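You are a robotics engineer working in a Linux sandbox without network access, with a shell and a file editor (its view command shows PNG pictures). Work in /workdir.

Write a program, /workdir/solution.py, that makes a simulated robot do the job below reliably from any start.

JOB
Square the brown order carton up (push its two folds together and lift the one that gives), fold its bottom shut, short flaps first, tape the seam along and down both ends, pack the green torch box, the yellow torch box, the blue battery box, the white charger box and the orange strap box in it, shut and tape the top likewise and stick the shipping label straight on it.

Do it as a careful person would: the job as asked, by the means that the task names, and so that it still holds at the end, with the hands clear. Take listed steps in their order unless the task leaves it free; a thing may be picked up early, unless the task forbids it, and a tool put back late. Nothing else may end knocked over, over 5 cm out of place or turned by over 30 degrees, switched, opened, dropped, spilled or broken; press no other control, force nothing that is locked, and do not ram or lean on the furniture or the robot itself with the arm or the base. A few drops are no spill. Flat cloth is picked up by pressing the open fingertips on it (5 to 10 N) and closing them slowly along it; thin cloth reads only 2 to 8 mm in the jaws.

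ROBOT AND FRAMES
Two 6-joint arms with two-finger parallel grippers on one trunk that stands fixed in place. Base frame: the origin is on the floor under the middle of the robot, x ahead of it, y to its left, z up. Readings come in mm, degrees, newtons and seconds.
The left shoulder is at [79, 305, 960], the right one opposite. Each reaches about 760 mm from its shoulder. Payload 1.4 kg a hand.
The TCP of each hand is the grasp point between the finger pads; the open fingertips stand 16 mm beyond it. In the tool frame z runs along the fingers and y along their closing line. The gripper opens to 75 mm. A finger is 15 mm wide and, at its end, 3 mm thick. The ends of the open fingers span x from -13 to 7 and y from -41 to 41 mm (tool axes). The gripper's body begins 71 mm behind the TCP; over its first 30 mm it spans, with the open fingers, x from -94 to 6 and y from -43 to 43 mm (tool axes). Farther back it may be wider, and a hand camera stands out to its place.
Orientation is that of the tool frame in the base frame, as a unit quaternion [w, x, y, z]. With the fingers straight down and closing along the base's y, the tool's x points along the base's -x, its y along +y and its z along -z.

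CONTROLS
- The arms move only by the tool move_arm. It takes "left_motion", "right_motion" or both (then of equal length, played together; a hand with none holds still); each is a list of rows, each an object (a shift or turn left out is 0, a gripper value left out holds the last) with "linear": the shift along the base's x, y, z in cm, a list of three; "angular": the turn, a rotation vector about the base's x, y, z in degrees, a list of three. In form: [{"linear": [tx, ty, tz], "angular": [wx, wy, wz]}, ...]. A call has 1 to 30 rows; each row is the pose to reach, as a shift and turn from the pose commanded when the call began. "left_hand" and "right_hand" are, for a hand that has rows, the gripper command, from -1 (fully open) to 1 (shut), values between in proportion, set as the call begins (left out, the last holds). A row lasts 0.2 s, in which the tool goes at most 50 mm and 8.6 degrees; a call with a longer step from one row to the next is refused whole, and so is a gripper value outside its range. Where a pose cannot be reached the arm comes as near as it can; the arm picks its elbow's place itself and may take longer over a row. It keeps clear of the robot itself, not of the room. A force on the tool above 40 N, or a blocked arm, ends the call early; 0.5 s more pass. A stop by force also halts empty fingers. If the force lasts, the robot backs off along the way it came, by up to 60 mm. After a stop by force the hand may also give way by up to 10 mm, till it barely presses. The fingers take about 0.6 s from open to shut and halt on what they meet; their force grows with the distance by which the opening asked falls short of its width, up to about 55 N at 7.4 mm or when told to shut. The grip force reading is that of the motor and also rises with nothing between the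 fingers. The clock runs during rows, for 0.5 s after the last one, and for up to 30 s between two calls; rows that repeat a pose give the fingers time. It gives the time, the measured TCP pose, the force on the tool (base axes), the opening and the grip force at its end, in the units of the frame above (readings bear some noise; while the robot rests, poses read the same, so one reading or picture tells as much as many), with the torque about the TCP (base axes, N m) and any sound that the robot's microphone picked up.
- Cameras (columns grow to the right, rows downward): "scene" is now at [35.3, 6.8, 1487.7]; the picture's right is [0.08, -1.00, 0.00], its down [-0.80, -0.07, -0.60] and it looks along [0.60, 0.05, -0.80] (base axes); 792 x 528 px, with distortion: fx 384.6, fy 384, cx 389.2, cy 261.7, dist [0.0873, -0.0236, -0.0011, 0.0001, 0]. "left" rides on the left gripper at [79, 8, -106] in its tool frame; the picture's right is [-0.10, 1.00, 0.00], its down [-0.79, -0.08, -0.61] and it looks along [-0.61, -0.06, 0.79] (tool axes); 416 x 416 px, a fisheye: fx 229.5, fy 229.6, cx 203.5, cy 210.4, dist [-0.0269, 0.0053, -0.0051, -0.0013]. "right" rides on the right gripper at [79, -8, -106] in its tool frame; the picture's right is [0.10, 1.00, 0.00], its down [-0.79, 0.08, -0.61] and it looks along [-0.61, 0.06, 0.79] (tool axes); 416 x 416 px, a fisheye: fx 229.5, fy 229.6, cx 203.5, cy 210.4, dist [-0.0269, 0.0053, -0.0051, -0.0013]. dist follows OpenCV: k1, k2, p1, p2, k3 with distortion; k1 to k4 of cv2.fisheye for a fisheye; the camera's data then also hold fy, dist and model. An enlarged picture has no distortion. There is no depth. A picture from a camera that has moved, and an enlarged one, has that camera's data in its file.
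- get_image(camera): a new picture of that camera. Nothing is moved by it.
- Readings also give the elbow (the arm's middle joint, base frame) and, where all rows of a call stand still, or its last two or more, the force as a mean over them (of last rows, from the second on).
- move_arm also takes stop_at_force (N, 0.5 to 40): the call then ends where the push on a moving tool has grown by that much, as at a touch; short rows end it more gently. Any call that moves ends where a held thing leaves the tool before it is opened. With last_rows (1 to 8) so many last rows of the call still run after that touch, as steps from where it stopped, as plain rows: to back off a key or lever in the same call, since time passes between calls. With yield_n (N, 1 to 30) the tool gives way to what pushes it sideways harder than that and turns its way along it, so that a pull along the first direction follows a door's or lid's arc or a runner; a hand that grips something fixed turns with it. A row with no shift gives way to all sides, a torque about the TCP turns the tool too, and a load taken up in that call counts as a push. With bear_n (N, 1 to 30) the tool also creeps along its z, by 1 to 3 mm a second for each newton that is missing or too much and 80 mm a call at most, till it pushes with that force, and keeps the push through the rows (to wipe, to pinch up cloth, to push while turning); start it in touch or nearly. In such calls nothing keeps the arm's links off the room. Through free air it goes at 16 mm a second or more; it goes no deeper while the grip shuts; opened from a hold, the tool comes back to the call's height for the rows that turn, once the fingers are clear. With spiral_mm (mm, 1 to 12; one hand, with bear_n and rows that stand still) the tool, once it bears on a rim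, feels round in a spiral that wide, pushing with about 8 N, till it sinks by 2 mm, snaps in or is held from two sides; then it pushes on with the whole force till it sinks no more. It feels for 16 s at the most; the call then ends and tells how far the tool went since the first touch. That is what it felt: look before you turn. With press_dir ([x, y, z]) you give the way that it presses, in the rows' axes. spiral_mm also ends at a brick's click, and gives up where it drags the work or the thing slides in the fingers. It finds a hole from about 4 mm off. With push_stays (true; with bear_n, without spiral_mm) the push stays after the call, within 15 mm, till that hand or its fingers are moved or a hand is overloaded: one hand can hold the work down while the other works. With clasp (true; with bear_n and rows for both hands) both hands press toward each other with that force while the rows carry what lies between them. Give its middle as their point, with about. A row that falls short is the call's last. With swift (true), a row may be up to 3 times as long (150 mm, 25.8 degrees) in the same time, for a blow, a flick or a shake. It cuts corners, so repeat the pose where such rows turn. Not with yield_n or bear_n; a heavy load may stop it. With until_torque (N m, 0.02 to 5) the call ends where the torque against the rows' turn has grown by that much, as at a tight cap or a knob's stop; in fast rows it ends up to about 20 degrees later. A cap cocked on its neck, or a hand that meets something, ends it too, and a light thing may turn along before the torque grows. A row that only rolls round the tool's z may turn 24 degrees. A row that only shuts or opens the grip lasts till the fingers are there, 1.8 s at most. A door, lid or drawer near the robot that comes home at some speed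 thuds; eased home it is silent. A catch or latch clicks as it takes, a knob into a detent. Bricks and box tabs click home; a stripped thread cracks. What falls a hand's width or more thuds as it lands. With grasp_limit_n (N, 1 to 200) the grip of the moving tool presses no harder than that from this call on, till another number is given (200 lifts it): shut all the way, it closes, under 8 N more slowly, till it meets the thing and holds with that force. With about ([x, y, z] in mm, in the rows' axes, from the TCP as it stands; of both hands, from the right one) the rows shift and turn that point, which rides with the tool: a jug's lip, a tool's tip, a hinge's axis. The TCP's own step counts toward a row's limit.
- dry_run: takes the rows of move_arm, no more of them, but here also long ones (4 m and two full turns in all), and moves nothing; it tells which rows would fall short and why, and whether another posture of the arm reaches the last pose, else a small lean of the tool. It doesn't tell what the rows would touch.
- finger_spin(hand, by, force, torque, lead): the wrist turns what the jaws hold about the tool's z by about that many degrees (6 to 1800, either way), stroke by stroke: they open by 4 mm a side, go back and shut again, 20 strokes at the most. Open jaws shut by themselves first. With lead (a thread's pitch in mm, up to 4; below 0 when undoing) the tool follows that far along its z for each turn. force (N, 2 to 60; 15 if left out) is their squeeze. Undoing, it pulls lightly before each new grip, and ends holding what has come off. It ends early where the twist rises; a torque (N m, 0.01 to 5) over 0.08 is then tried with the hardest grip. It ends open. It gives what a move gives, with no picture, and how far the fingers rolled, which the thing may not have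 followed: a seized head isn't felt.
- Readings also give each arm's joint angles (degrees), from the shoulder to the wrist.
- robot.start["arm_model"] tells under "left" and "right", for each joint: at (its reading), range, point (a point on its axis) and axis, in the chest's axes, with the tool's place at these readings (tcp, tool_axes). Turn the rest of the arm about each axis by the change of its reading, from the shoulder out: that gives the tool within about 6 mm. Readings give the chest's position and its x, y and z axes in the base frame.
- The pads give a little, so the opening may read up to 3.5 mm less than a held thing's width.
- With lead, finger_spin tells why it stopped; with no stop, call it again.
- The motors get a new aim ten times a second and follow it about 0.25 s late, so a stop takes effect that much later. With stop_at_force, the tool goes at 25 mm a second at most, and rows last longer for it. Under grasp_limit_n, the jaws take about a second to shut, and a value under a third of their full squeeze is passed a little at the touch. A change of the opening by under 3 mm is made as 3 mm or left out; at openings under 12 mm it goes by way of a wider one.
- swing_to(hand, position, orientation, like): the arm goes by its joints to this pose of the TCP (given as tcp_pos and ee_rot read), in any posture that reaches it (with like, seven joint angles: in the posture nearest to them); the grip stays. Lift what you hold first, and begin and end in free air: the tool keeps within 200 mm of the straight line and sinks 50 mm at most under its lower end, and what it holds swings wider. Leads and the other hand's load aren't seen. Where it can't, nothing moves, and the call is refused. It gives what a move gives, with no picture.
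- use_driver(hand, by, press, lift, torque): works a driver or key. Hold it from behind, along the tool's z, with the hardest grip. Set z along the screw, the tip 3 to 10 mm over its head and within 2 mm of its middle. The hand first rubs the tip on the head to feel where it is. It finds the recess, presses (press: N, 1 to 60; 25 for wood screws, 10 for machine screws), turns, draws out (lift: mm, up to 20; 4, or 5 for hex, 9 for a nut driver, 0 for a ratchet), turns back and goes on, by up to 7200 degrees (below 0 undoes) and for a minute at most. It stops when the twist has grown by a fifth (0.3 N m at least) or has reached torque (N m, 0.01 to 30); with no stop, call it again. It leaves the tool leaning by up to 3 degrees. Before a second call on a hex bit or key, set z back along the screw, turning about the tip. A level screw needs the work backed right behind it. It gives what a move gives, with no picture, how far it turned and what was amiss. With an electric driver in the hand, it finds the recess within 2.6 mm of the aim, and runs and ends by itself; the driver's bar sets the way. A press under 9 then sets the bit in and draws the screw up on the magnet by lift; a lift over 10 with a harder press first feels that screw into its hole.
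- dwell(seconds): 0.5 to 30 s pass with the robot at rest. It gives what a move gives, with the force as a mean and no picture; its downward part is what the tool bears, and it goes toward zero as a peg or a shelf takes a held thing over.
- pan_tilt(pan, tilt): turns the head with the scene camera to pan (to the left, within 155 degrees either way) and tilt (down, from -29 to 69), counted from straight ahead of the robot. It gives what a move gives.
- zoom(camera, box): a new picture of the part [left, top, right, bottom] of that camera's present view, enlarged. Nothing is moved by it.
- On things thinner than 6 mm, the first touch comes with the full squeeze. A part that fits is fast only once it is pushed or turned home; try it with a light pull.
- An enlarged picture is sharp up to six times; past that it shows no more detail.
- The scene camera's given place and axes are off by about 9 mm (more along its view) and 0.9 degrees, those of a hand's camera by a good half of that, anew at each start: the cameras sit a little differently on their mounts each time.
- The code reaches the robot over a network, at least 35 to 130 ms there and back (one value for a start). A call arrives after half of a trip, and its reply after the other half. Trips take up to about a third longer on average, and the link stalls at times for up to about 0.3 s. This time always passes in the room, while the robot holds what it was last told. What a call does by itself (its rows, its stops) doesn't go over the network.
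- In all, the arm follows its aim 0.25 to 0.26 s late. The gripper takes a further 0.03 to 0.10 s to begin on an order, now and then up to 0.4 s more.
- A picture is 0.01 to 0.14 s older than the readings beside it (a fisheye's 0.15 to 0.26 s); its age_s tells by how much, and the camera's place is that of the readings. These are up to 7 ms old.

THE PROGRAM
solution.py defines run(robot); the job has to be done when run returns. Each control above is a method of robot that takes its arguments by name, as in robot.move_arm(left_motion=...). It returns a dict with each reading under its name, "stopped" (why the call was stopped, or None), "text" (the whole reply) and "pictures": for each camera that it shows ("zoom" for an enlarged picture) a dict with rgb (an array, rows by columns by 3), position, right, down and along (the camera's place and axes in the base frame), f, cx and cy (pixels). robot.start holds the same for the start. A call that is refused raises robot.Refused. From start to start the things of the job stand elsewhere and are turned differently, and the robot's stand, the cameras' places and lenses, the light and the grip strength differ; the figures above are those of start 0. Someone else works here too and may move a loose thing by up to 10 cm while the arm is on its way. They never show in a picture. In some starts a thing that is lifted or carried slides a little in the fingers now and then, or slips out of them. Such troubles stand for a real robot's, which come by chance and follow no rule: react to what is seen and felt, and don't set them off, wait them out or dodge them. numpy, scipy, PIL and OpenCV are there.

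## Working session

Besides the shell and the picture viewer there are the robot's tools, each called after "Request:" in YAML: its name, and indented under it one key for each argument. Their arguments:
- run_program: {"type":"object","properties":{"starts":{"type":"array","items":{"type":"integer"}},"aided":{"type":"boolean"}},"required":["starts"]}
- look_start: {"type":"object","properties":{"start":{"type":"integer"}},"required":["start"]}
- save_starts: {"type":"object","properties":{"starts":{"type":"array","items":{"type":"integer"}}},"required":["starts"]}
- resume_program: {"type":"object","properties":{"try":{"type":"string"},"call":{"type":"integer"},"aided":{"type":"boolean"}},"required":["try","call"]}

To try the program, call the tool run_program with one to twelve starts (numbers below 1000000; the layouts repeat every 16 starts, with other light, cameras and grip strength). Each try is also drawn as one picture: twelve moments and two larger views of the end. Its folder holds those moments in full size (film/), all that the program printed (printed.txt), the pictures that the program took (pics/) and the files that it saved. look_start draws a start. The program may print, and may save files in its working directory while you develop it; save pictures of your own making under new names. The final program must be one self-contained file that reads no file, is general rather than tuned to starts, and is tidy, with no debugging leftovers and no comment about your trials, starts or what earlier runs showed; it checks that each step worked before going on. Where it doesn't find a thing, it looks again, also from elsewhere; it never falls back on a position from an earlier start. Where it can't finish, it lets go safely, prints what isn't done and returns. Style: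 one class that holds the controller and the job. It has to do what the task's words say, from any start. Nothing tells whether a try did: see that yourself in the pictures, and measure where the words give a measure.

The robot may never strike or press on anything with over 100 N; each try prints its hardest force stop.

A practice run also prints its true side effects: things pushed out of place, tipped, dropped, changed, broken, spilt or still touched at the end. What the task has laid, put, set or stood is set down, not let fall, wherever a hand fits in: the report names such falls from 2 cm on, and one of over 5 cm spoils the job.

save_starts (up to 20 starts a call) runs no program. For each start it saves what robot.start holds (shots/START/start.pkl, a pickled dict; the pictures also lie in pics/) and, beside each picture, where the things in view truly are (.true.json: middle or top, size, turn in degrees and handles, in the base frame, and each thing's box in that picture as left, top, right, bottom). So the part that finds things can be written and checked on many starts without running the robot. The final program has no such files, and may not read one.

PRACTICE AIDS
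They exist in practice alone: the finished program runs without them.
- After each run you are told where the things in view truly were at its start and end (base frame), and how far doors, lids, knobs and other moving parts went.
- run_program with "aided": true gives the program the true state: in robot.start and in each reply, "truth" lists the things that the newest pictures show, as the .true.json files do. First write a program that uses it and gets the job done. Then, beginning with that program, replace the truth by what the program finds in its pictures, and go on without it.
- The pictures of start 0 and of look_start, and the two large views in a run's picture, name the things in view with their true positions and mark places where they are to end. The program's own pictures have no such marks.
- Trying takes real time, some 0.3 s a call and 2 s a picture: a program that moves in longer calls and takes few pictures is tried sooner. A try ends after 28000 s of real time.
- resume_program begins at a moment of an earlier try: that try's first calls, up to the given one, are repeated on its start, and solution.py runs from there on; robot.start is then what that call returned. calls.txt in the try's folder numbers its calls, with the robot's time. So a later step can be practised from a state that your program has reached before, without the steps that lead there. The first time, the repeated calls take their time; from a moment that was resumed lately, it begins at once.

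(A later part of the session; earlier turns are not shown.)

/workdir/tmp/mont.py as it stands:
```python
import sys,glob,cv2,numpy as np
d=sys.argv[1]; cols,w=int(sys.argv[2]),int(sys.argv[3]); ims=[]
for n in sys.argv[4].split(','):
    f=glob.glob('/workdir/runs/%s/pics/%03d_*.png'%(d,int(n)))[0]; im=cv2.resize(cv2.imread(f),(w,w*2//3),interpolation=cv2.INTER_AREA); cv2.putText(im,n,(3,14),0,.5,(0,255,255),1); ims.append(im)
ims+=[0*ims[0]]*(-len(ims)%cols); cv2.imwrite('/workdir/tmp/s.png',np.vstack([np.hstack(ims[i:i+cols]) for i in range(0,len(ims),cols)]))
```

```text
truly, parts that move: brown order carton back bottom flap turns from 90 (shut) to 0 (open) degrees: 0.1 at the start, -16.3 to 90.3 on the way, 90 at the end; brown order carton back wall turns from 90 (shut) to 0 (open) degrees: 178 at the start, 45 to 178 on the way, 90 at the end; brown order carton front bottom flap turns from 90 (shut) to 0 (open) degrees: -0 at the start, -12.9 to 90.3 on the way, 90 at the end; brown order carton left bottom flap turns from 90 (shut) to 0 (open) degrees: 0.1 at the start, 0.1 to 102.7 on the way, 89.7 at the end; brown order carton left wall turns from 90 (shut) to 0 (open) degrees: 2 at the start, 2 to 135 on the way, 90 at the end; brown order carton back top flap turns from 90 (shut) to 0 (open) degrees: 0.1 at the start, -12.9 to 90.3 on the way, 90.2 at the end; brown order carton front top flap turns from 90 (shut) to 0 (open) degrees: -0 at the start, -15 to 90.3 on the way, 89.6 at the end; brown order carton left top flap turns from 90 (shut) to 0 (open) degrees: 0.1 at the start, 0 to 99.7 on the way, 90 at the end
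Trouble in trying to rub the label down: stopped in row 8 (right hand): the force on the tool passed its limit at 40 N (the readings are from after the stop); the commanded pose is now the measured one
The carton is packed, taped and labelled.

start 2031: the program ran to its end; ended at 1389 s after 666 calls; force stops 0; side effects: none; picture: runs/172_start2031/film.png
truly, at the start (base frame, mm): brown order carton middle [336.0, 176.0, 742.0], turned -98.0 degrees; green torch box middle [603.0, 442.0, 776.0], turned -92.0 degrees; brown order carton inside top [295.0, 182.0, 833.0], turned -98.0 degrees; yellow torch box middle [513.0, 445.0, 776.0], turned -92.0 degrees; blue battery box middle [435.0, 500.0, 759.0], turned -92.0 degrees; white charger box middle [431.0, 396.0, 765.0], turned -92.0 degrees; orange strap box middle [363.0, 450.0, 760.0], turned -92.0 degrees; shipping label middle [493.0, -369.0, 823.0], turned -87.0 degrees; brown order carton back wall middle [312.0, -2.0, 752.0], turned to 178.0 degrees (shut 90.0, open 0.0); brown order carton back bottom flap middle [219.0, 11.0, 752.0], turned to 0.0 degrees (shut 90.0, open 0.0); brown order carton back top flap middle [405.0, -15.0, 752.0], turned to 0.0 degrees (shut 90.0, open 0.0); brown order carton front bottom flap middle [243.0, 189.0, 742.0], turned to 0.0 degrees (shut 90.0, open 0.0); brown order carton left wall middle [341.0, 211.0, 749.0], turned to 2.0 degrees (shut 90.0, open 0.0); brown order carton left bottom flap middle [252.0, 224.0, 749.0], turned to 0.0 degrees (shut 90.0, open 0.0); brown order carton front top flap middle [429.0, 164.0, 742.0], turned to 0.0 degrees (shut 90.0, open 0.0); brown order carton left top flap middle [430.0, 199.0,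 749.0], turned to 0.0 degrees (shut 90.0, open 0.0)
truly, at the end (base frame, mm): brown order carton middle [537.0, 5.0, 790.0], turned -89.0 degrees; green torch box middle [507.0, 7.0, 775.0], turned -89.0 degrees; brown order carton inside top [445.0, 3.0, 748.0], turned -89.0 degrees; yellow torch box middle [384.0, 13.0, 775.0], turned 91.0 degrees; blue battery box middle [444.0, -34.0, 758.0], turned 96.0 degrees; white charger box middle [436.0, 54.0, 764.0], turned 96.0 degrees; orange strap box middle [445.0, -38.0, 781.0], turned 96.0 degrees; shipping label middle [406.0, 4.0, 840.0], turned 0.0 degrees
truly, parts that move: brown order carton back wall turns from 90 (shut) to 0 (open) degrees: 178 at the start, 45 to 178 on the way, 88.5 at the end; brown order carton back bottom flap turns from 90 (shut) to 0 (open) degrees: 0 at the start, -13.8 to 90.3 on the way, 90 at the end; brown order carton back top flap turns from 90 (shut) to 0 (open) degrees: 0 at the start, -12.3 to 90.3 on the way, 90.2 at the end; brown order carton front bottom flap turns from 90 (shut) to 0 (open) degrees: 0 at the start, -12.9 to 90.3 on the way, 90 at the end; brown order carton left wall turns from 90 (shut) to 0 (open) degrees: 2 at the start, 2 to 135 on the way, 91.5 at the end; brown order carton left bottom flap turns from 90 (shut) to 0 (open) degrees: 0 at the start, -8.4 to 98.9 on the way, 89.7 at the end; brown order carton front top flap turns from 90 (shut) to 0 (open) degrees: 0 at the start, -14.1 to 90.3 on the way, 90.2 at the end; brown order carton left top flap turns from 90 (shut) to 0 (open) degrees: 0 at the start, -0.1 to 102.9 on the way, 90 at the end
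Trouble in trying to tape the bottom: the tape has a gap
The carton is packed, taped and labelled.

start 2032: the program ran to its end; ended at 1283 s after 617 calls; force stops 0; side effects: none; picture: runs/172_start2032/film.png
truly, at the start (base frame, mm): green torch box middle [663.0, 458.0, 776.0], turned -79.0 degrees; brown order carton inside top [474.0, 135.0, 833.0], turned -100.0 degrees; yellow torch box middle [575.0, 441.0, 776.0], turned -79.0 degrees; blue battery box middle [486.0, 476.0, 759.0], turned -79.0 degrees; white charger box middle [506.0, 374.0, 765.0], turned -79.0 degrees; orange strap box middle [427.0, 412.0, 760.0], turned -79.0 degrees; shipping label middle [631.0, -421.0, 823.0], turned -92.0 degrees; brown order carton back bottom flap middle [393.0, -33.0, 752.0], turned to 0.0 degrees (shut 90.0, open 0.0); brown order carton right bottom flap middle [391.0, -68.0, 745.0], turned to -0.0 degrees (shut 90.0, open 0.0); brown order carton front bottom flap middle [423.0, 144.0, 742.0], turned to 0.0 degrees (shut 90.0, open 0.0); brown order carton back wall middle [485.0, -49.0, 752.0], turned to 178.0 degrees (shut 90.0, open 0.0); brown order carton left bottom flap middle [433.0, 178.0, 749.0], turned to 0.0 degrees (shut 90.0, open 0.0); brown order carton left wall middle [522.0, 163.0, 749.0], turned to 2.0 degrees (shut 90.0, open 0.0); brown order carton back top flap middle [578.0, -65.0, 752.0], turned to 0.0 degrees (shut 90.0, open 0.0); brown order carton left top flap middle [610.0, 148.0, 749.0], turned to 0.0 degrees (shut 90.0, open 0.0)
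truly, at the end (base frame, mm): brown order carton middle [542.0, 6.0, 790.0], turned -87.0 degrees; green torch box middle [512.0, -2.0, 775.0], turned 93.0 degrees; brown order carton inside top [450.0, 0.0, 748.0], turned -87.0 degrees; yellow torch box middle [389.0, -9.0, 775.0], turned 93.0 degrees; blue battery box middle [453.0, -47.0, 758.0], turned 95.0 degrees; white charger box middle [448.0, 44.0, 764.0], turned -85.0 degrees; orange strap box middle [457.0, -48.0, 781.0], turned -82.0 degrees; shipping label middle [407.0, 0.0, 840.0], turned 3.0 degrees
truly, parts that move: brown order carton back bottom flap turns from 90 (shut) to 0 (open) degrees: 0 at the start, -14.7 to 90.3 on the way, 90 at the end; brown order carton right bottom flap turns from 90 (shut) to 0 (open) degrees: -0 at the start, -0 to 107 on the way, 89.7 at the end; brown order carton front bottom flap turns from 90 (shut) to 0 (open) degrees: 0 at the start, -12.1 to 90.3 on the way, 90 at the end; brown order carton back wall turns from 90 (shut) to 0 (open) degrees: 178 at the start, 45 to 178 on the way, 88.8 at the end; brown order carton left bottom flap turns from 90 (shut) to 0 (open) degrees: 0 at the start, 0 to 103 on the way, 89.7 at the end; brown order carton left wall turns from 90 (shut) to 0 (open) degrees: 2 at the start, 2 to 135 on the way, 91.2 at the end; brown order carton back top flap turns from 90 (shut) to 0 (open) degrees: 0 at the start, -12.2 to 90.3 on the way, 90.3 at the end; brown order carton left top flap turns from 90 (shut) to 0 (open) degrees: 0 at the start, 0 to 99.3 on the way, 90 at the end
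The carton is packed, taped and labelled.

start 2033: the program ran to its end; ended at 1391 s after 673 calls; force stops 0; side effects: none; picture: runs/172_start2033/film.png
truly, at the start (base frame, mm): brown order carton middle [391.0, 179.0, 742.0], turned -83.0 degrees; green torch box middle [487.0, 437.0, 776.0], turned 117.0 degrees; brown order carton inside top [349.0, 174.0, 833.0], turned -83.0 degrees; yellow torch box middle [568.0, 477.0, 776.0], turned 117.0 degrees; blue battery box middle [662.0, 467.0, 759.0], turned 117.0 degrees; white charger box middle [616.0, 560.0, 765.0], turned 117.0 degrees; orange strap box middle [702.0, 544.0, 760.0], turned 117.0 degrees; shipping label middle [542.0, -360.0, 823.0], turned -85.0 degrees; brown order carton back bottom flap middle [321.0, -12.0, 752.0], turned to 0.0 degrees (shut 90.0, open 0.0); brown order carton back wall middle [414.0, 1.0, 752.0], turned to 178.0 degrees (shut 90.0, open 0.0); brown order carton front bottom flap middle [298.0, 167.0, 742.0], turned to 0.0 degrees (shut 90.0, open 0.0); brown order carton left bottom flap middle [297.0, 202.0, 749.0], turned to 0.0 degrees (shut 90.0, open 0.0); brown order carton back top flap middle [507.0, 13.0, 752.0], turned to 0.0 degrees (shut 90.0, open 0.0); brown order carton left wall middle [387.0, 214.0, 749.0], turned to 2.0 degrees (shut 90.0, open 0.0); red tape gun middle [462.0, -212.0, 777.0], turned 5.0 degrees; brown order carton front top flap middle [484.0, 191.0, 742.0], turned to 0.0 degrees (shut 90.0, open 0.0)
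truly, at the end (base frame, mm): brown order carton middle [530.0, 7.0, 790.0], turned -87.0 degrees; green torch box middle [501.0, -14.0, 775.0], turned 93.0 degrees; brown order carton inside top [438.0, 3.0, 748.0], turned -87.0 degrees; yellow torch box middle [378.0, -10.0, 775.0], turned -87.0 degrees; blue battery box middle [449.0, -49.0, 758.0], turned -81.0 degrees; white charger box middle [437.0, 49.0, 764.0], turned -93.0 degrees; orange strap box middle [451.0, -62.0, 781.0], turned 101.0 degrees; shipping label middle [400.0, -1.0, 840.0], turned 2.0 degrees
truly, parts that move: brown order carton back bottom flap turns from 90 (shut) to 0 (open) degrees: 0 at the start, -15.1 to 90.3 on the way, 90 at the end; brown order carton back wall turns from 90 (shut) to 0 (open) degrees: 178 at the start, 45 to 178 on the way, 90.8 at the end; brown order carton front bottom flap turns from 90 (shut) to 0 (open) degrees: 0 at the start, -12.3 to 90.3 on the way, 90 at the end; brown order carton left bottom flap turns from 90 (shut) to 0 (open) degrees: 0 at the start, 0 to 101.3 on the way, 89.7 at the end; brown order carton back top flap turns from 90 (shut) to 0 (open) degrees: 0 at the start, -12.6 to 90.3 on the way, 90.3 at the end; brown order carton left wall turns from 90 (shut) to 0 (open) degrees: 2 at the start, 2 to 135 on the way, 89.2 at the end; brown order carton front top flap turns from 90 (shut) to 0 (open) degrees: 0 at the start, -12.8 to 90.3 on the way, 89.8 at the end; brown order carton left top flap turns from 90 (shut) to 0 (open) degrees: 0 at the start, 0 to 99.4 on the way, 90 at the end
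The carton is packed, taped and labelled.

start 2036: the program ran to its end; ended at 769 s after 431 calls; force stops 1, the hardest at 40 N; side effects: none; picture: runs/172_start2036/film.png
truly, at the start (base frame, mm): green torch box middle [758.0, 442.0, 776.0], turned -66.0 degrees; brown order carton inside top [467.0, 75.0, 833.0], turned -86.0 degrees; yellow torch box middle [676.0, 405.0, 776.0], turned -66.0 degrees; blue battery box middle [582.0, 420.0, 759.0], turned -66.0 degrees; white charger box middle [625.0, 325.0, 765.0], turned -66.0 degrees; orange strap box middle [540.0, 344.0, 760.0], turned -66.0 degrees; shipping label middle [552.0, -481.0, 823.0], turned -97.0 degrees; brown order carton front bottom flap middle [416.0, 71.0, 742.0], turned to 0.0 degrees (shut 90.0, open 0.0); brown order carton back bottom flap middle [430.0, -108.0, 752.0], turned to 0.0 degrees (shut 90.0, open 0.0); brown order carton left bottom flap middle [417.0, 107.0, 749.0], turned to 0.0 degrees (shut 90.0, open 0.0); brown order carton back wall middle [523.0, -101.0, 752.0], turned to 178.0 degrees (shut 90.0, open 0.0); brown order carton left wall middle [507.0, 114.0, 749.0], turned to 2.0 degrees (shut 90.0, open 0.0); brown order carton front top flap middle [603.0, 86.0, 742.0], turned to 0.0 degrees (shut 90.0, open 0.0); brown order carton left top flap middle [596.0, 121.0, 749.0], turned to 0.0 degrees (shut 90.0, open 0.0); brown order carton back top flap middle [617.0, -93.0, 752.0], turned to 0.0 degrees (shut 90.0, open 0.0); red tape gun middle [504.0, -319.0, 777.0], turned -7.0 degrees
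truly, at the end (base frame, mm): brown order carton middle [479.0, 58.0, 879.0], turned -122.0 degrees; green torch box middle [758.0, 442.0, 776.0], turned -66.0 degrees; brown order carton inside top [557.0, 10.0, 921.0], turned -122.0 degrees; yellow torch box middle [676.0, 405.0, 776.0], turned -66.0 degrees; blue battery box middle [582.0, 420.0, 759.0], turned -66.0 degrees; white charger box middle [625.0, 325.0, 765.0], turned -66.0 degrees; orange strap box middle [540.0, 344.0, 760.0], turned -66.0 degrees; shipping label middle [552.0, -481.0, 823.0], turned -97.0 degrees; red tape gun middle [400.0, -454.0, 777.0], turned -113.0 degrees
truly, parts that move: brown order carton front bottom flap turns from 90 (shut) to 0 (open) degrees: 0 at the start, -14.1 to 57.2 on the way, 27.4 at the end; brown order carton back bottom flap turns from 90 (shut) to 0 (open) degrees: 0 at the start, -17.4 to 0 on the way, -4.2 at the end; brown order carton left bottom flap turns from 90 (shut) to 0 (open) degrees: 0 at the start, 0 to 108.8 on the way, 88.5 at the end; brown order carton back wall turns from 90 (shut) to 0 (open) degrees: 178 at the start, 45.6 to 178 on the way, 92.2 at the end; brown order carton left wall turns from 90 (shut) to 0 (open) degrees: 2 at the start, 2 to 134.4 on the way, 87.8 at the end; brown order carton front top flap turns from 90 (shut) to 0 (open) degrees: 0 at the start, -1.4 to 1.1 on the way, -0.4 at the end; brown order carton left top flap turns from 90 (shut) to 0 (open) degrees: 0 at the start, 0 to 0.3 on the way, 0.2 at the end; brown order carton back top flap turns from 90 (shut) to 0 (open) degrees: 0 at the start, 0 to 11.6 on the way, 2.2 at the end
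Trouble in trying to square the carton up: stopped in row 19 (left hand): the force on the tool passed its limit at 40 N (the readings are from after the stop); the commanded pose is now the measured one
Trouble in trying to stand it bottom up: the carton is not to be seen
Trouble in trying to stand it bottom up: the hands have no room to take the carton
Trouble in trying to fold the bottom shut: the short flaps do not go down
Trouble in trying to fold the bottom shut: a long flap does not go down
Trouble in trying to fold the bottom shut: the left arm does not reach that far
Trouble in trying to fold the bottom shut: the left arm does not reach that far
Trouble in trying to fold the bottom shut: the left arm does not reach that far
Trouble in trying to fold the bottom shut: the left arm does not reach that far
Not done: fold the bottom shut; tape the bottom; turn it upright; pack the green box; pack the yellow box; pack the blue box; pack the white box; pack the orange box; fold the top shut; tape the top; put the tape gun back; lay the label on the carton; rub the label down; have the label straight

start 2040: the program ran to its end; ended at 1308 s after 654 calls; force stops 0; side effects: none; picture: runs/172_start2040/film.png
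truly, at the start (base frame, mm): green torch box middle [645.0, 503.0, 776.0], turned -95.0 degrees; brown order carton inside top [377.0, 236.0, 833.0], turned -95.0 degrees; yellow torch box middle [555.0, 511.0, 776.0], turned -95.0 degrees; blue battery box middle [480.0, 570.0, 759.0], turned -95.0 degrees; white charger box middle [471.0, 467.0, 765.0], turned -95.0 degrees; orange strap box middle [405.0, 525.0, 760.0], turned -95.0 degrees; shipping label middle [470.0, -363.0, 823.0], turned -90.0 degrees; brown order carton back bottom flap middle [310.0, 61.0, 752.0], turned to 0.0 degrees (shut 90.0, open 0.0); brown order carton right bottom flap middle [311.0, 26.0, 745.0], turned to -0.0 degrees (shut 90.0, open 0.0); brown order carton back wall middle [404.0, 53.0, 752.0], turned to 178.0 degrees (shut 90.0, open 0.0); brown order carton back top flap middle [497.0, 45.0, 752.0], turned to 0.0 degrees (shut 90.0, open 0.0); brown order carton front bottom flap middle [326.0, 240.0, 742.0], turned to 0.0 degrees (shut 90.0, open 0.0); brown order carton left bottom flap middle [333.0, 275.0, 749.0], turned to 0.0 degrees (shut 90.0, open 0.0); red tape gun middle [403.0, -208.0, 777.0], turned 0.0 degrees; brown order carton left wall middle [422.0, 267.0, 749.0], turned to 2.0 degrees (shut 90.0, open 0.0); brown order carton front top flap middle [513.0, 224.0, 742.0], turned to 0.0 degrees (shut 90.0, open 0.0)
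truly, at the end (base frame, mm): brown order carton middle [541.0, 3.0, 790.0], turned -93.0 degrees; green torch box middle [512.0, 8.0, 775.0], turned -93.0 degrees; brown order carton inside top [450.0, 8.0, 748.0], turned -93.0 degrees; yellow torch box middle [388.0, 12.0, 775.0], turned -93.0 degrees; blue battery box middle [443.0, -47.0, 758.0], turned 88.0 degrees; white charger box middle [451.0, 44.0, 764.0], turned 88.0 degrees; orange strap box middle [447.0, -48.0, 781.0], turned 89.0 degrees; shipping label middle [409.0, 7.0, 840.0], turned -1.0 degrees
truly, parts that move: brown order carton back bottom flap turns from 90 (shut) to 0 (open) degrees: 0 at the start, -16.7 to 90.3 on the way, 90 at the end; brown order carton right bottom flap turns from 90 (shut) to 0 (open) degrees: -0 at the start, -0 to 119.9 on the way, 89.7 at the end; brown order carton back wall turns from 90 (shut) to 0 (open) degrees: 178 at the start, 45 to 178 on the way, 91.3 at the end; brown order carton back top flap turns from 90 (shut) to 0 (open) degrees: 0 at the start, -13 to 90.3 on the way, 90 at the end; brown order carton front bottom flap turns from 90 (shut) to 0 (open) degrees: 0 at the start, -12.7 to 90.3 on the way, 90 at the end; brown order carton left bottom flap turns from 90 (shut) to 0 (open) degrees: 0 at the start, 0 to 102.1 on the way, 89.7 at the end; brown order carton left wall turns from 90 (shut) to 0 (open) degrees: 2 at the start, 2 to 135 on the way, 88.7 at the end; brown order carton front top flap turns from 90 (shut) to 0 (open) degrees: 0 at the start, -14.5 to 90.3 on the way, 90.2 at the end
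The carton is packed, taped and labelled.
```

```bash
cd /workdir; for s in 2028 2036; do echo == $s; grep -n "" runs/172_start$s/calls.txt | sed -n '1,3p' | cut -c1-200; ls runs/172_start$s/pics | grep png | tr '\n' ' ' | cut -c1-2600; echo; done
```

```text
== 2028
1:1 2.6 s move_arm
2:2 5.3 s move_arm
3:3 6.8 s pan_tilt
000_left.png 000_right.png 000_scene.png 005_scene.png 007_scene.png 009_scene.png 011_scene.png 013_scene.png 015_scene.png 016_scene.png 017_scene.png 018_zoom.png 019_scene.png 020_zoom.png 021_scene.png 022_zoom.png 023_scene.png 024_zoom.png 025_scene.png 026_zoom.png 027_zoom.png 028_zoom.png 029_zoom.png 030_zoom.png 031_zoom.png 032_zoom.png 033_zoom.png 034_zoom.png 035_zoom.png 036_zoom.png 037_zoom.png 038_zoom.png 039_zoom.png 040_zoom.png 041_zoom.png 042_zoom.png 045_zoom.png 060_zoom.png 061_zoom.png 065_zoom.png 082_zoom.png 090_zoom.png 091_zoom.png 095_zoom.png 107_zoom.png 115_zoom.png 116_zoom.png 117_zoom.png 121_zoom.png 127_zoom.png 130_zoom.png 134_zoom.png 137_zoom.png 142_zoom.png 145_zoom.png 147_zoom.png 149_zoom.png 151_zoom.png 161_zoom.png 165_zoom.png 167_zoom.png 169_zoom.png 170_zoom.png 174_zoom.png 176_zoom.png 178_zoom.png 180_zoom.png 182_zoom.png 184_zoom.png 186_zoom.png 188_zoom.png 190_zoom.png 193_zoom.png 195_zoom.png 197_zoom.png 199_zoom.png 201_zoom.png 209_scene.png 210_zoom.png 213_zoom.png 219_zoom.png 222_zoom.png 225_zoom.png 227_zoom.png 230_zoom.png 232_zoom.png 234_zoom.png 236_zoom.png 238_zoom.png 240_zoom.png 242_zoom.png 244_zoom.png 250_scene.png 251_zoom.png 254_zoom.png 260_zoom.png 263_zoom.png 266_zoom.png 268_zoom.png 270_zoom.png 272_zoom.png 275_zoom.png 277_zoom.png 279_zoom.png 281_zoom.png 283_zoom.png 285_zoom.png 287_zoom.png 289_zoom.png 291_zoom.png 293_zoom.png 299_scene.png 300_zoom.png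 303_zoom.png 309_zoom.png 312_zoom.png 315_zoom.png 317_zoom.png 319_zoom.png 321_zoom.png 323_zoom.png 325_zoom.png 327_zoom.png 329_zoom.png 332_zoom.png 334_zoom.png 336_zoom.png 338_zoom.png 340_zoom.png 342_zoom.png 344_zoom.png 349_scene.png 350_zoom.png 353_zoom.png 358_zoom.png 362_zoom.png 367_zoom.png 370_zoom.png 373_zoom.png 375_zoom.png 378_zoom.png 381_zoom.png 383_zoom.png 385_zoom.png 386_zoom.png 390_zoom.png 392_zoom.png 394_zoom.png 397_zoom.png 401_zoom.png 402_zoom.png 404_zoom.png 420_zoom.png 421_zoom.png 426_zoom.png 427_zoom.png 432_zoom.png 433_zoom.png 439_zoom.png 440_zoom.png 450_scene.png 452_zoom.png 453_zoom.png 455_zoom.png 470_zoom.png 471_zoom.png 477_zoom.png 478_zoom.png 483_zoom.png 484_zoom.png 489_zoom.png 490_zoom.png 501_scene.png 503_zoom.png 504_zoom.png 506_zoom.png 521_zoom.png 522_zoom.png 528_zoom.png 529_zoom.png 534_zoom.png 535_zoom.png 540_zoom.png 541_zoom.png 552_scene.png 554_zoom.png 555_zoom.png 557_zoom.png 572_zoom.png 573_zoom.png 579_zoom.png 580_zoom.png 585_zoom.png 586_zoom.png 591_zoom.png 592_zoom.png 603_scene.png 605_zoom.png 606_

== 2036
1:1 2.6 s move_arm
2:2 7.5 s move_arm
3:3 9.0 s pan_tilt
000_left.png 000_right.png 000_scene.png 005_scene.png 007_scene.png 009_scene.png 011_scene.png 013_scene.png 015_scene.png 016_scene.png 017_scene.png 018_zoom.png 019_scene.png 020_zoom.png 021_scene.png 022_zoom.png 023_scene.png 024_zoom.png 025_scene.png 026_zoom.png 027_zoom.png 028_zoom.png 029_zoom.png 030_zoom.png 031_zoom.png 032_zoom.png 033_zoom.png 034_zoom.png 035_zoom.png 036_zoom.png 037_zoom.png 038_zoom.png 039_zoom.png 040_zoom.png 041_zoom.png 042_zoom.png 045_zoom.png 060_zoom.png 061_zoom.png 065_zoom.png 083_zoom.png 095_scene.png 096_zoom.png 107_zoom.png 108_zoom.png 112_zoom.png 127_zoom.png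 128_zoom.png 129_zoom.png 130_scene.png 131_zoom.png 133_scene.png 135_scene.png 136_zoom.png 138_scene.png 140_scene.png 141_zoom.png 147_scene.png 148_zoom.png 158_zoom.png 161_zoom.png 178_scene.png 179_zoom.png 182_zoom.png 192_zoom.png 199_zoom.png 200_zoom.png 201_zoom.png 204_zoom.png 210_zoom.png 213_zoom.png 217_zoom.png 220_zoom.png 225_zoom.png 227_zoom.png 229_zoom.png 231_zoom.png 233_zoom.png 235_zoom.png 237_zoom.png 239_zoom.png 241_zoom.png 243_zoom.png 251_scene.png 252_zoom.png 255_zoom.png 260_zoom.png 264_zoom.png 267_zoom.png 270_zoom.png 275_zoom.png 283_zoom.png 288_zoom.png 293_zoom.png 295_zoom.png 297_zoom.png 299_zoom.png 301_zoom.png 303_zoom.png 305_zoom.png 307_zoom.png 309_zoom.png 312_zoom.png 314_zoom.png 316_zoom.png 318_zoom.png 320_zoom.png 322_zoom.png 324_zoom.png 326_zoom.png 328_zoom.png 330_zoom.png 332_zoom.png 334_zoom.png 336_zoom.png 338_zoom.png 340_zoom.png 348_scene.png 349_zoom.png 352_zoom.png 357_zoom.png 360_zoom.png 364_zoom.png 366_zoom.png 368_zoom.png 370_zoom.png 372_zoom.png 374_zoom.png 376_zoom.png 378_zoom.png 383_scene.png 384_zoom.png 387_zoom.png 392_zoom.png 395_zoom.png 399_zoom.png 401_zoom.png 403_zoom.png 405_zoom.png 407_zoom.png 409_zoom.png 411_zoom.png 416_scene.png 417_zoom.png 420_zoom.png 425_zoom.png 428_zoom.png 432_zoom.png 434_zoom.png 436_zoom.png 438_zoom.png 440_zoom.png 445_scene.png 446_zoom.png 449_zoom.png 454_zoom.png 457_zoom.png 460_zoom.png 462_zoom.png 464_zoom.png 467_zoom.png 
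```

View /workdir/runs/172_start2028/film.png

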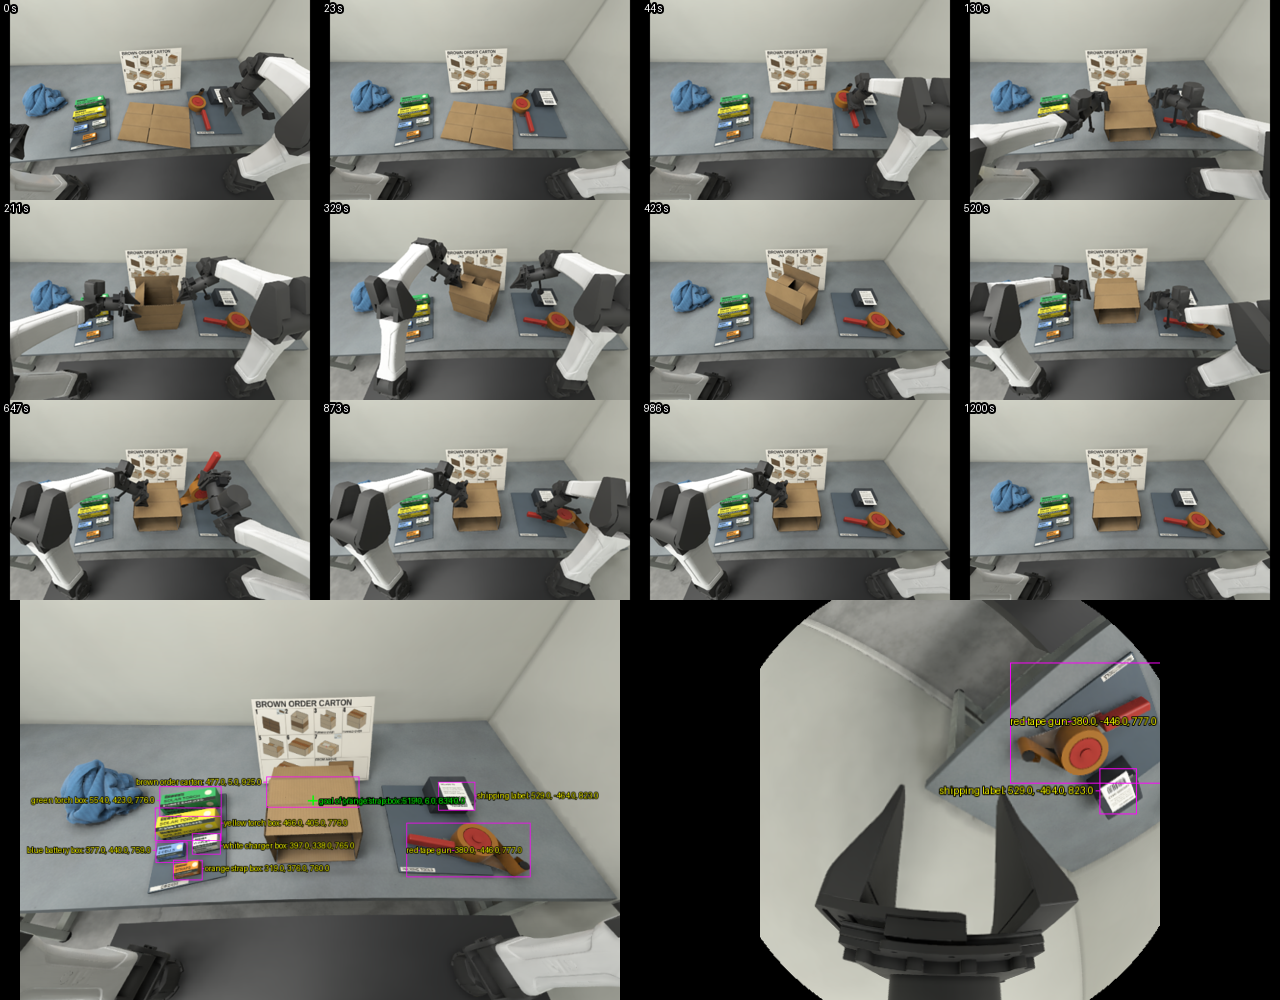

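View /workdir/runs/172_start2036/film.png

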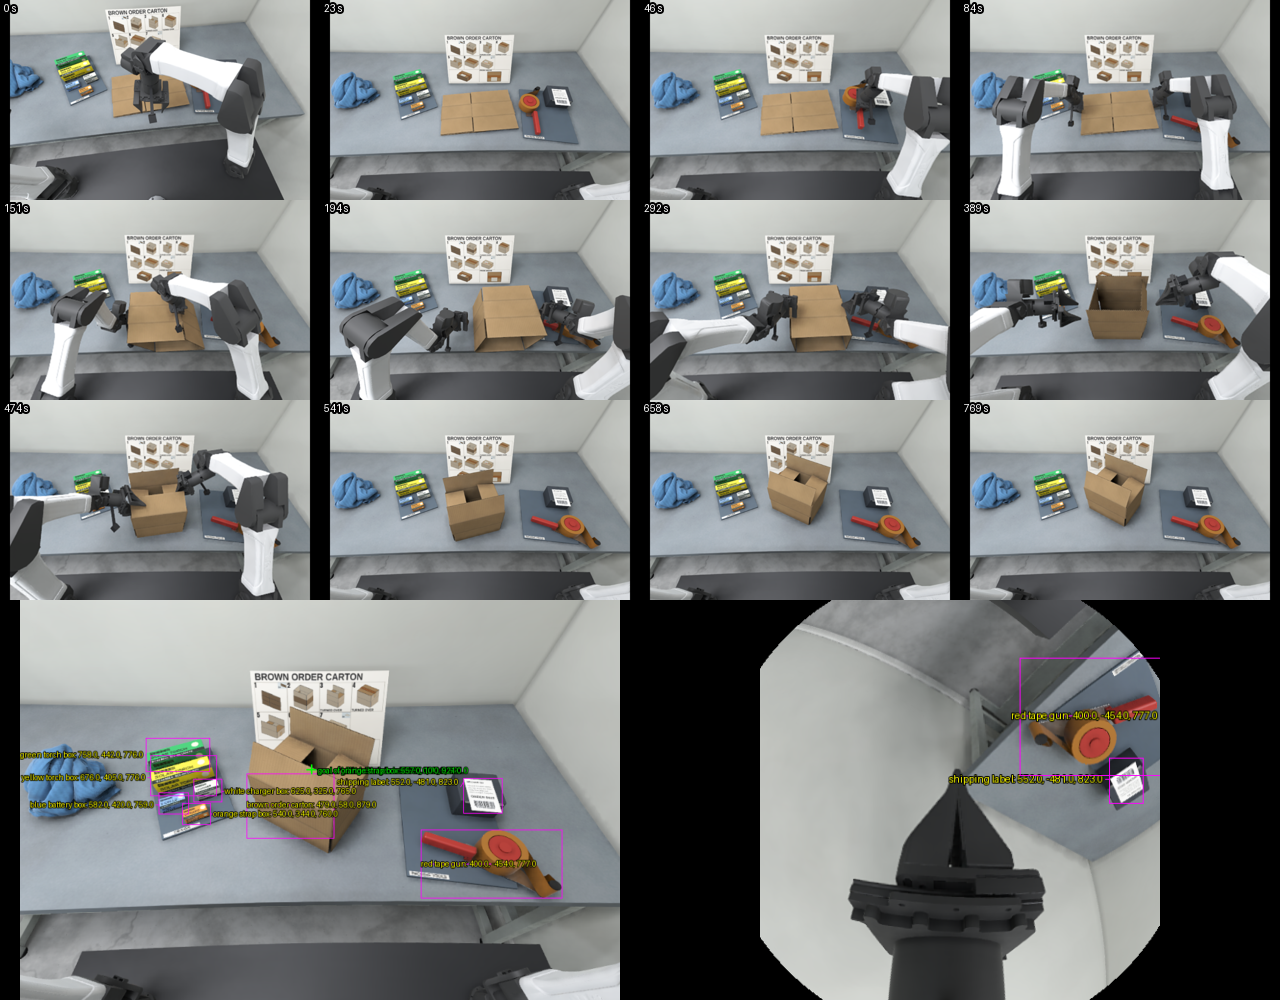

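```bash
cd /workdir; python3 tmp/mont.py 172_start2028 4 400 167,169,170,174,176,178,180,182,184,190,195,201; cp tmp/s.png tmp/s1.png;  python3 tmp/mont.py 172_start2036 4 400 270,275,283,288,293,295,297,299,303,309,320,340; cp tmp/s.png tmp/s2.png; sed -n 198,230p src/d_flaps.py; sed -n 165,178p runs/172_start2028/calls.txt; sed -n 280,296p runs/172_start2036/calls.txt; grep -n "def lag" -A8 src/b_motion.py; grep -n "def go(" -A48 src/b_motion.py
```

```text
        self.see_carton()
        self.slide_carton(self.work_place())
        if self.upper == HALF_SHUT:
            self.fold_from_half_shut()
        else:
            self.fold_from_open()
        self.go(left=[self.on_near_flap(self.rim(), angle) for angle in (8, 20)], step=12, rest=0, grip={'left': ASTRIDE_SEAM})
        self.fold_long_flap('left', 25)
        self.go(left=self.on_near_flap(self.rim(), 90, 8, beyond=8), step=12, rest=2)
        off = self.on_far_flap(self.rim(), 90)
        self.go(right=[off, shifted(off, 70 * Z - 60 * self.rim()[:3, 1])], step=20)
        self.holding_flaps = True
        self.set_carton(upper=SHUT, shear=90.0)
        self.see_carton()

165 267.0 s zoom
166 268.3 s move_arm
167 268.3 s zoom
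168 269.7 s move_arm
169 269.7 s zoom
170 271.0 s move_arm
171 271.1 s zoom
172 272.4 s move_arm
173 272.5 s zoom
174 275.6 s move_arm
175 279.9 s move_arm
176 281.9 s move_arm
177 282.9 s move_arm
178 288.6 s move_arm
280 502.5 s move_arm
281 502.6 s zoom
282 503.9 s move_arm
283 504.0 s zoom
284 505.2 s move_arm
285 505.3 s zoom
286 506.6 s move_arm
287 506.6 s zoom
288 507.9 s move_arm
289 508.0 s zoom
290 509.3 s move_arm
291 509.3 s zoom
292 510.6 s move_arm
293 510.7 s zoom
294 511.9 s move_arm
295 512.0 s zoom
296 513.3 s move_arm
51:    def lag(self, hand, point=(0, 0, 16)):
52-        """How far a point of the tool stays behind its commanded place."""
53-        return apply(self.aim[hand], point) - apply(self.tool(hand), point)
54-
55-    def play(self, rows, grip=None, **options):
56-        """Run rows of poses, given by hand, with the grippers set to the given openings."""
57-        self.opening.update(grip or {})
58-        for snags in range(8):
59-            before = self.aim
126:    def go(self, left=None, right=None, step=35.0, turn=7.0, rest=1, grip=None):
127-        """Move through one pose or a list of poses for each hand, then rest for some rows."""
128-        ways = {hand: way if isinstance(way, list) else [way] for hand, way in zip(HANDS, (left, right)) if way is not None}
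129-        self.play({hand: poses + poses[-1:] * rest for hand, poses in self.rows_through(ways, step, turn).items()}, grip)
130-
131-    def go_both(self, pairs, **options):
132-        self.go(*([pair[hand] for pair in pairs] for hand in HANDS), **options)
133-
134-    def grip(self, hand, opening, rest=4, **options):
135-        self.play({hand: [self.aim[hand]] * rest}, {hand: opening}, **options)
136-
137-    def descend(self, hand, T, above, beyond=0.0):
138-        """Come down on a pose from `above` it, making up for the arm's sag. Returns how much higher the tool came to rest."""
139-        self.go(**{hand: shifted(T, above)}, step=20, rest=2)
140-        sag = self.lag(hand).clip(-15, 15)
141-        for shift, step in ((above / 2, 12), (-beyond * unit(above), 7 if beyond else 12)):
142-            self.go(**{hand: shifted(T, sag + shift)}, step=step, rest=2)
143-            if (self.lag(hand) - sag)[2] < -9:
144-                break
145-        return (self.tool(hand) - T)[2, 3]
146-
147-    def feel_down(self, poses, step=3.0):
148-        """Lower the hands step by step about the given poses until they touch. Returns how much higher each one did."""
149-        self.go(**{hand: shifted(T, 3 * step * Z) for hand, T in poses.items()}, step=12, rest=3)
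150-        sag = {hand: self.lag(hand)[2] for hand in poses}
151-        for height in step * np.arange(2, -6, -1):
152-            free = [hand for hand in poses if self.lag(hand)[2] > sag[hand] - 0.84 * step]
153-            if free:
154-                self.go(**{hand: shifted(poses[hand], height * Z) for hand in free}, rest=2)
155-        return {hand: Z * (self.tool(hand) - T)[2, 3] for hand, T in poses.items()}
156-
157-    def beads(self, hand, q=None, opening=None, bare=False):
158-        """An arm with its hand and, unless bare, its load as beads, at joint angles (or a stack of them)."""
159-        q = solve(hand, self.aim[hand])[0] if q is None else q
160-        parts = hand_beads(hand, max(self.opening[hand], self.width(hand)) if opening is None else opening)
161-        if self.load[hand] is not None and not bare:
162-            parts = np.vstack([parts, self.load[hand]])
163-        return np.concatenate([placed(T, beads) for T, beads in zip(links(hand, q), (*LINK_BEADS, parts))], -2)
164-
165-    def obstacles(self, *ignored):
166-        return [part for name, parts in self.solids.items() if name not in ignored for part in parts]
167-
168-    def room(self, hand, poses, obstacles, opening=None):
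169-        """Clearance from the obstacles at each pose, cut down where a joint is near its limit."""
170-        q, margin = solve(hand, poses)
171-        return np.minimum(gap_to_solids(self.beads(hand, q, opening)[..., UPPER_BEADS:, :], obstacles), 4 * margin - 8)
172-
173-    def route(self, hand, goal, opening):
174-        """Joint angles along a smooth way to goal that keeps clear of all that is known and of the other arm."""
```

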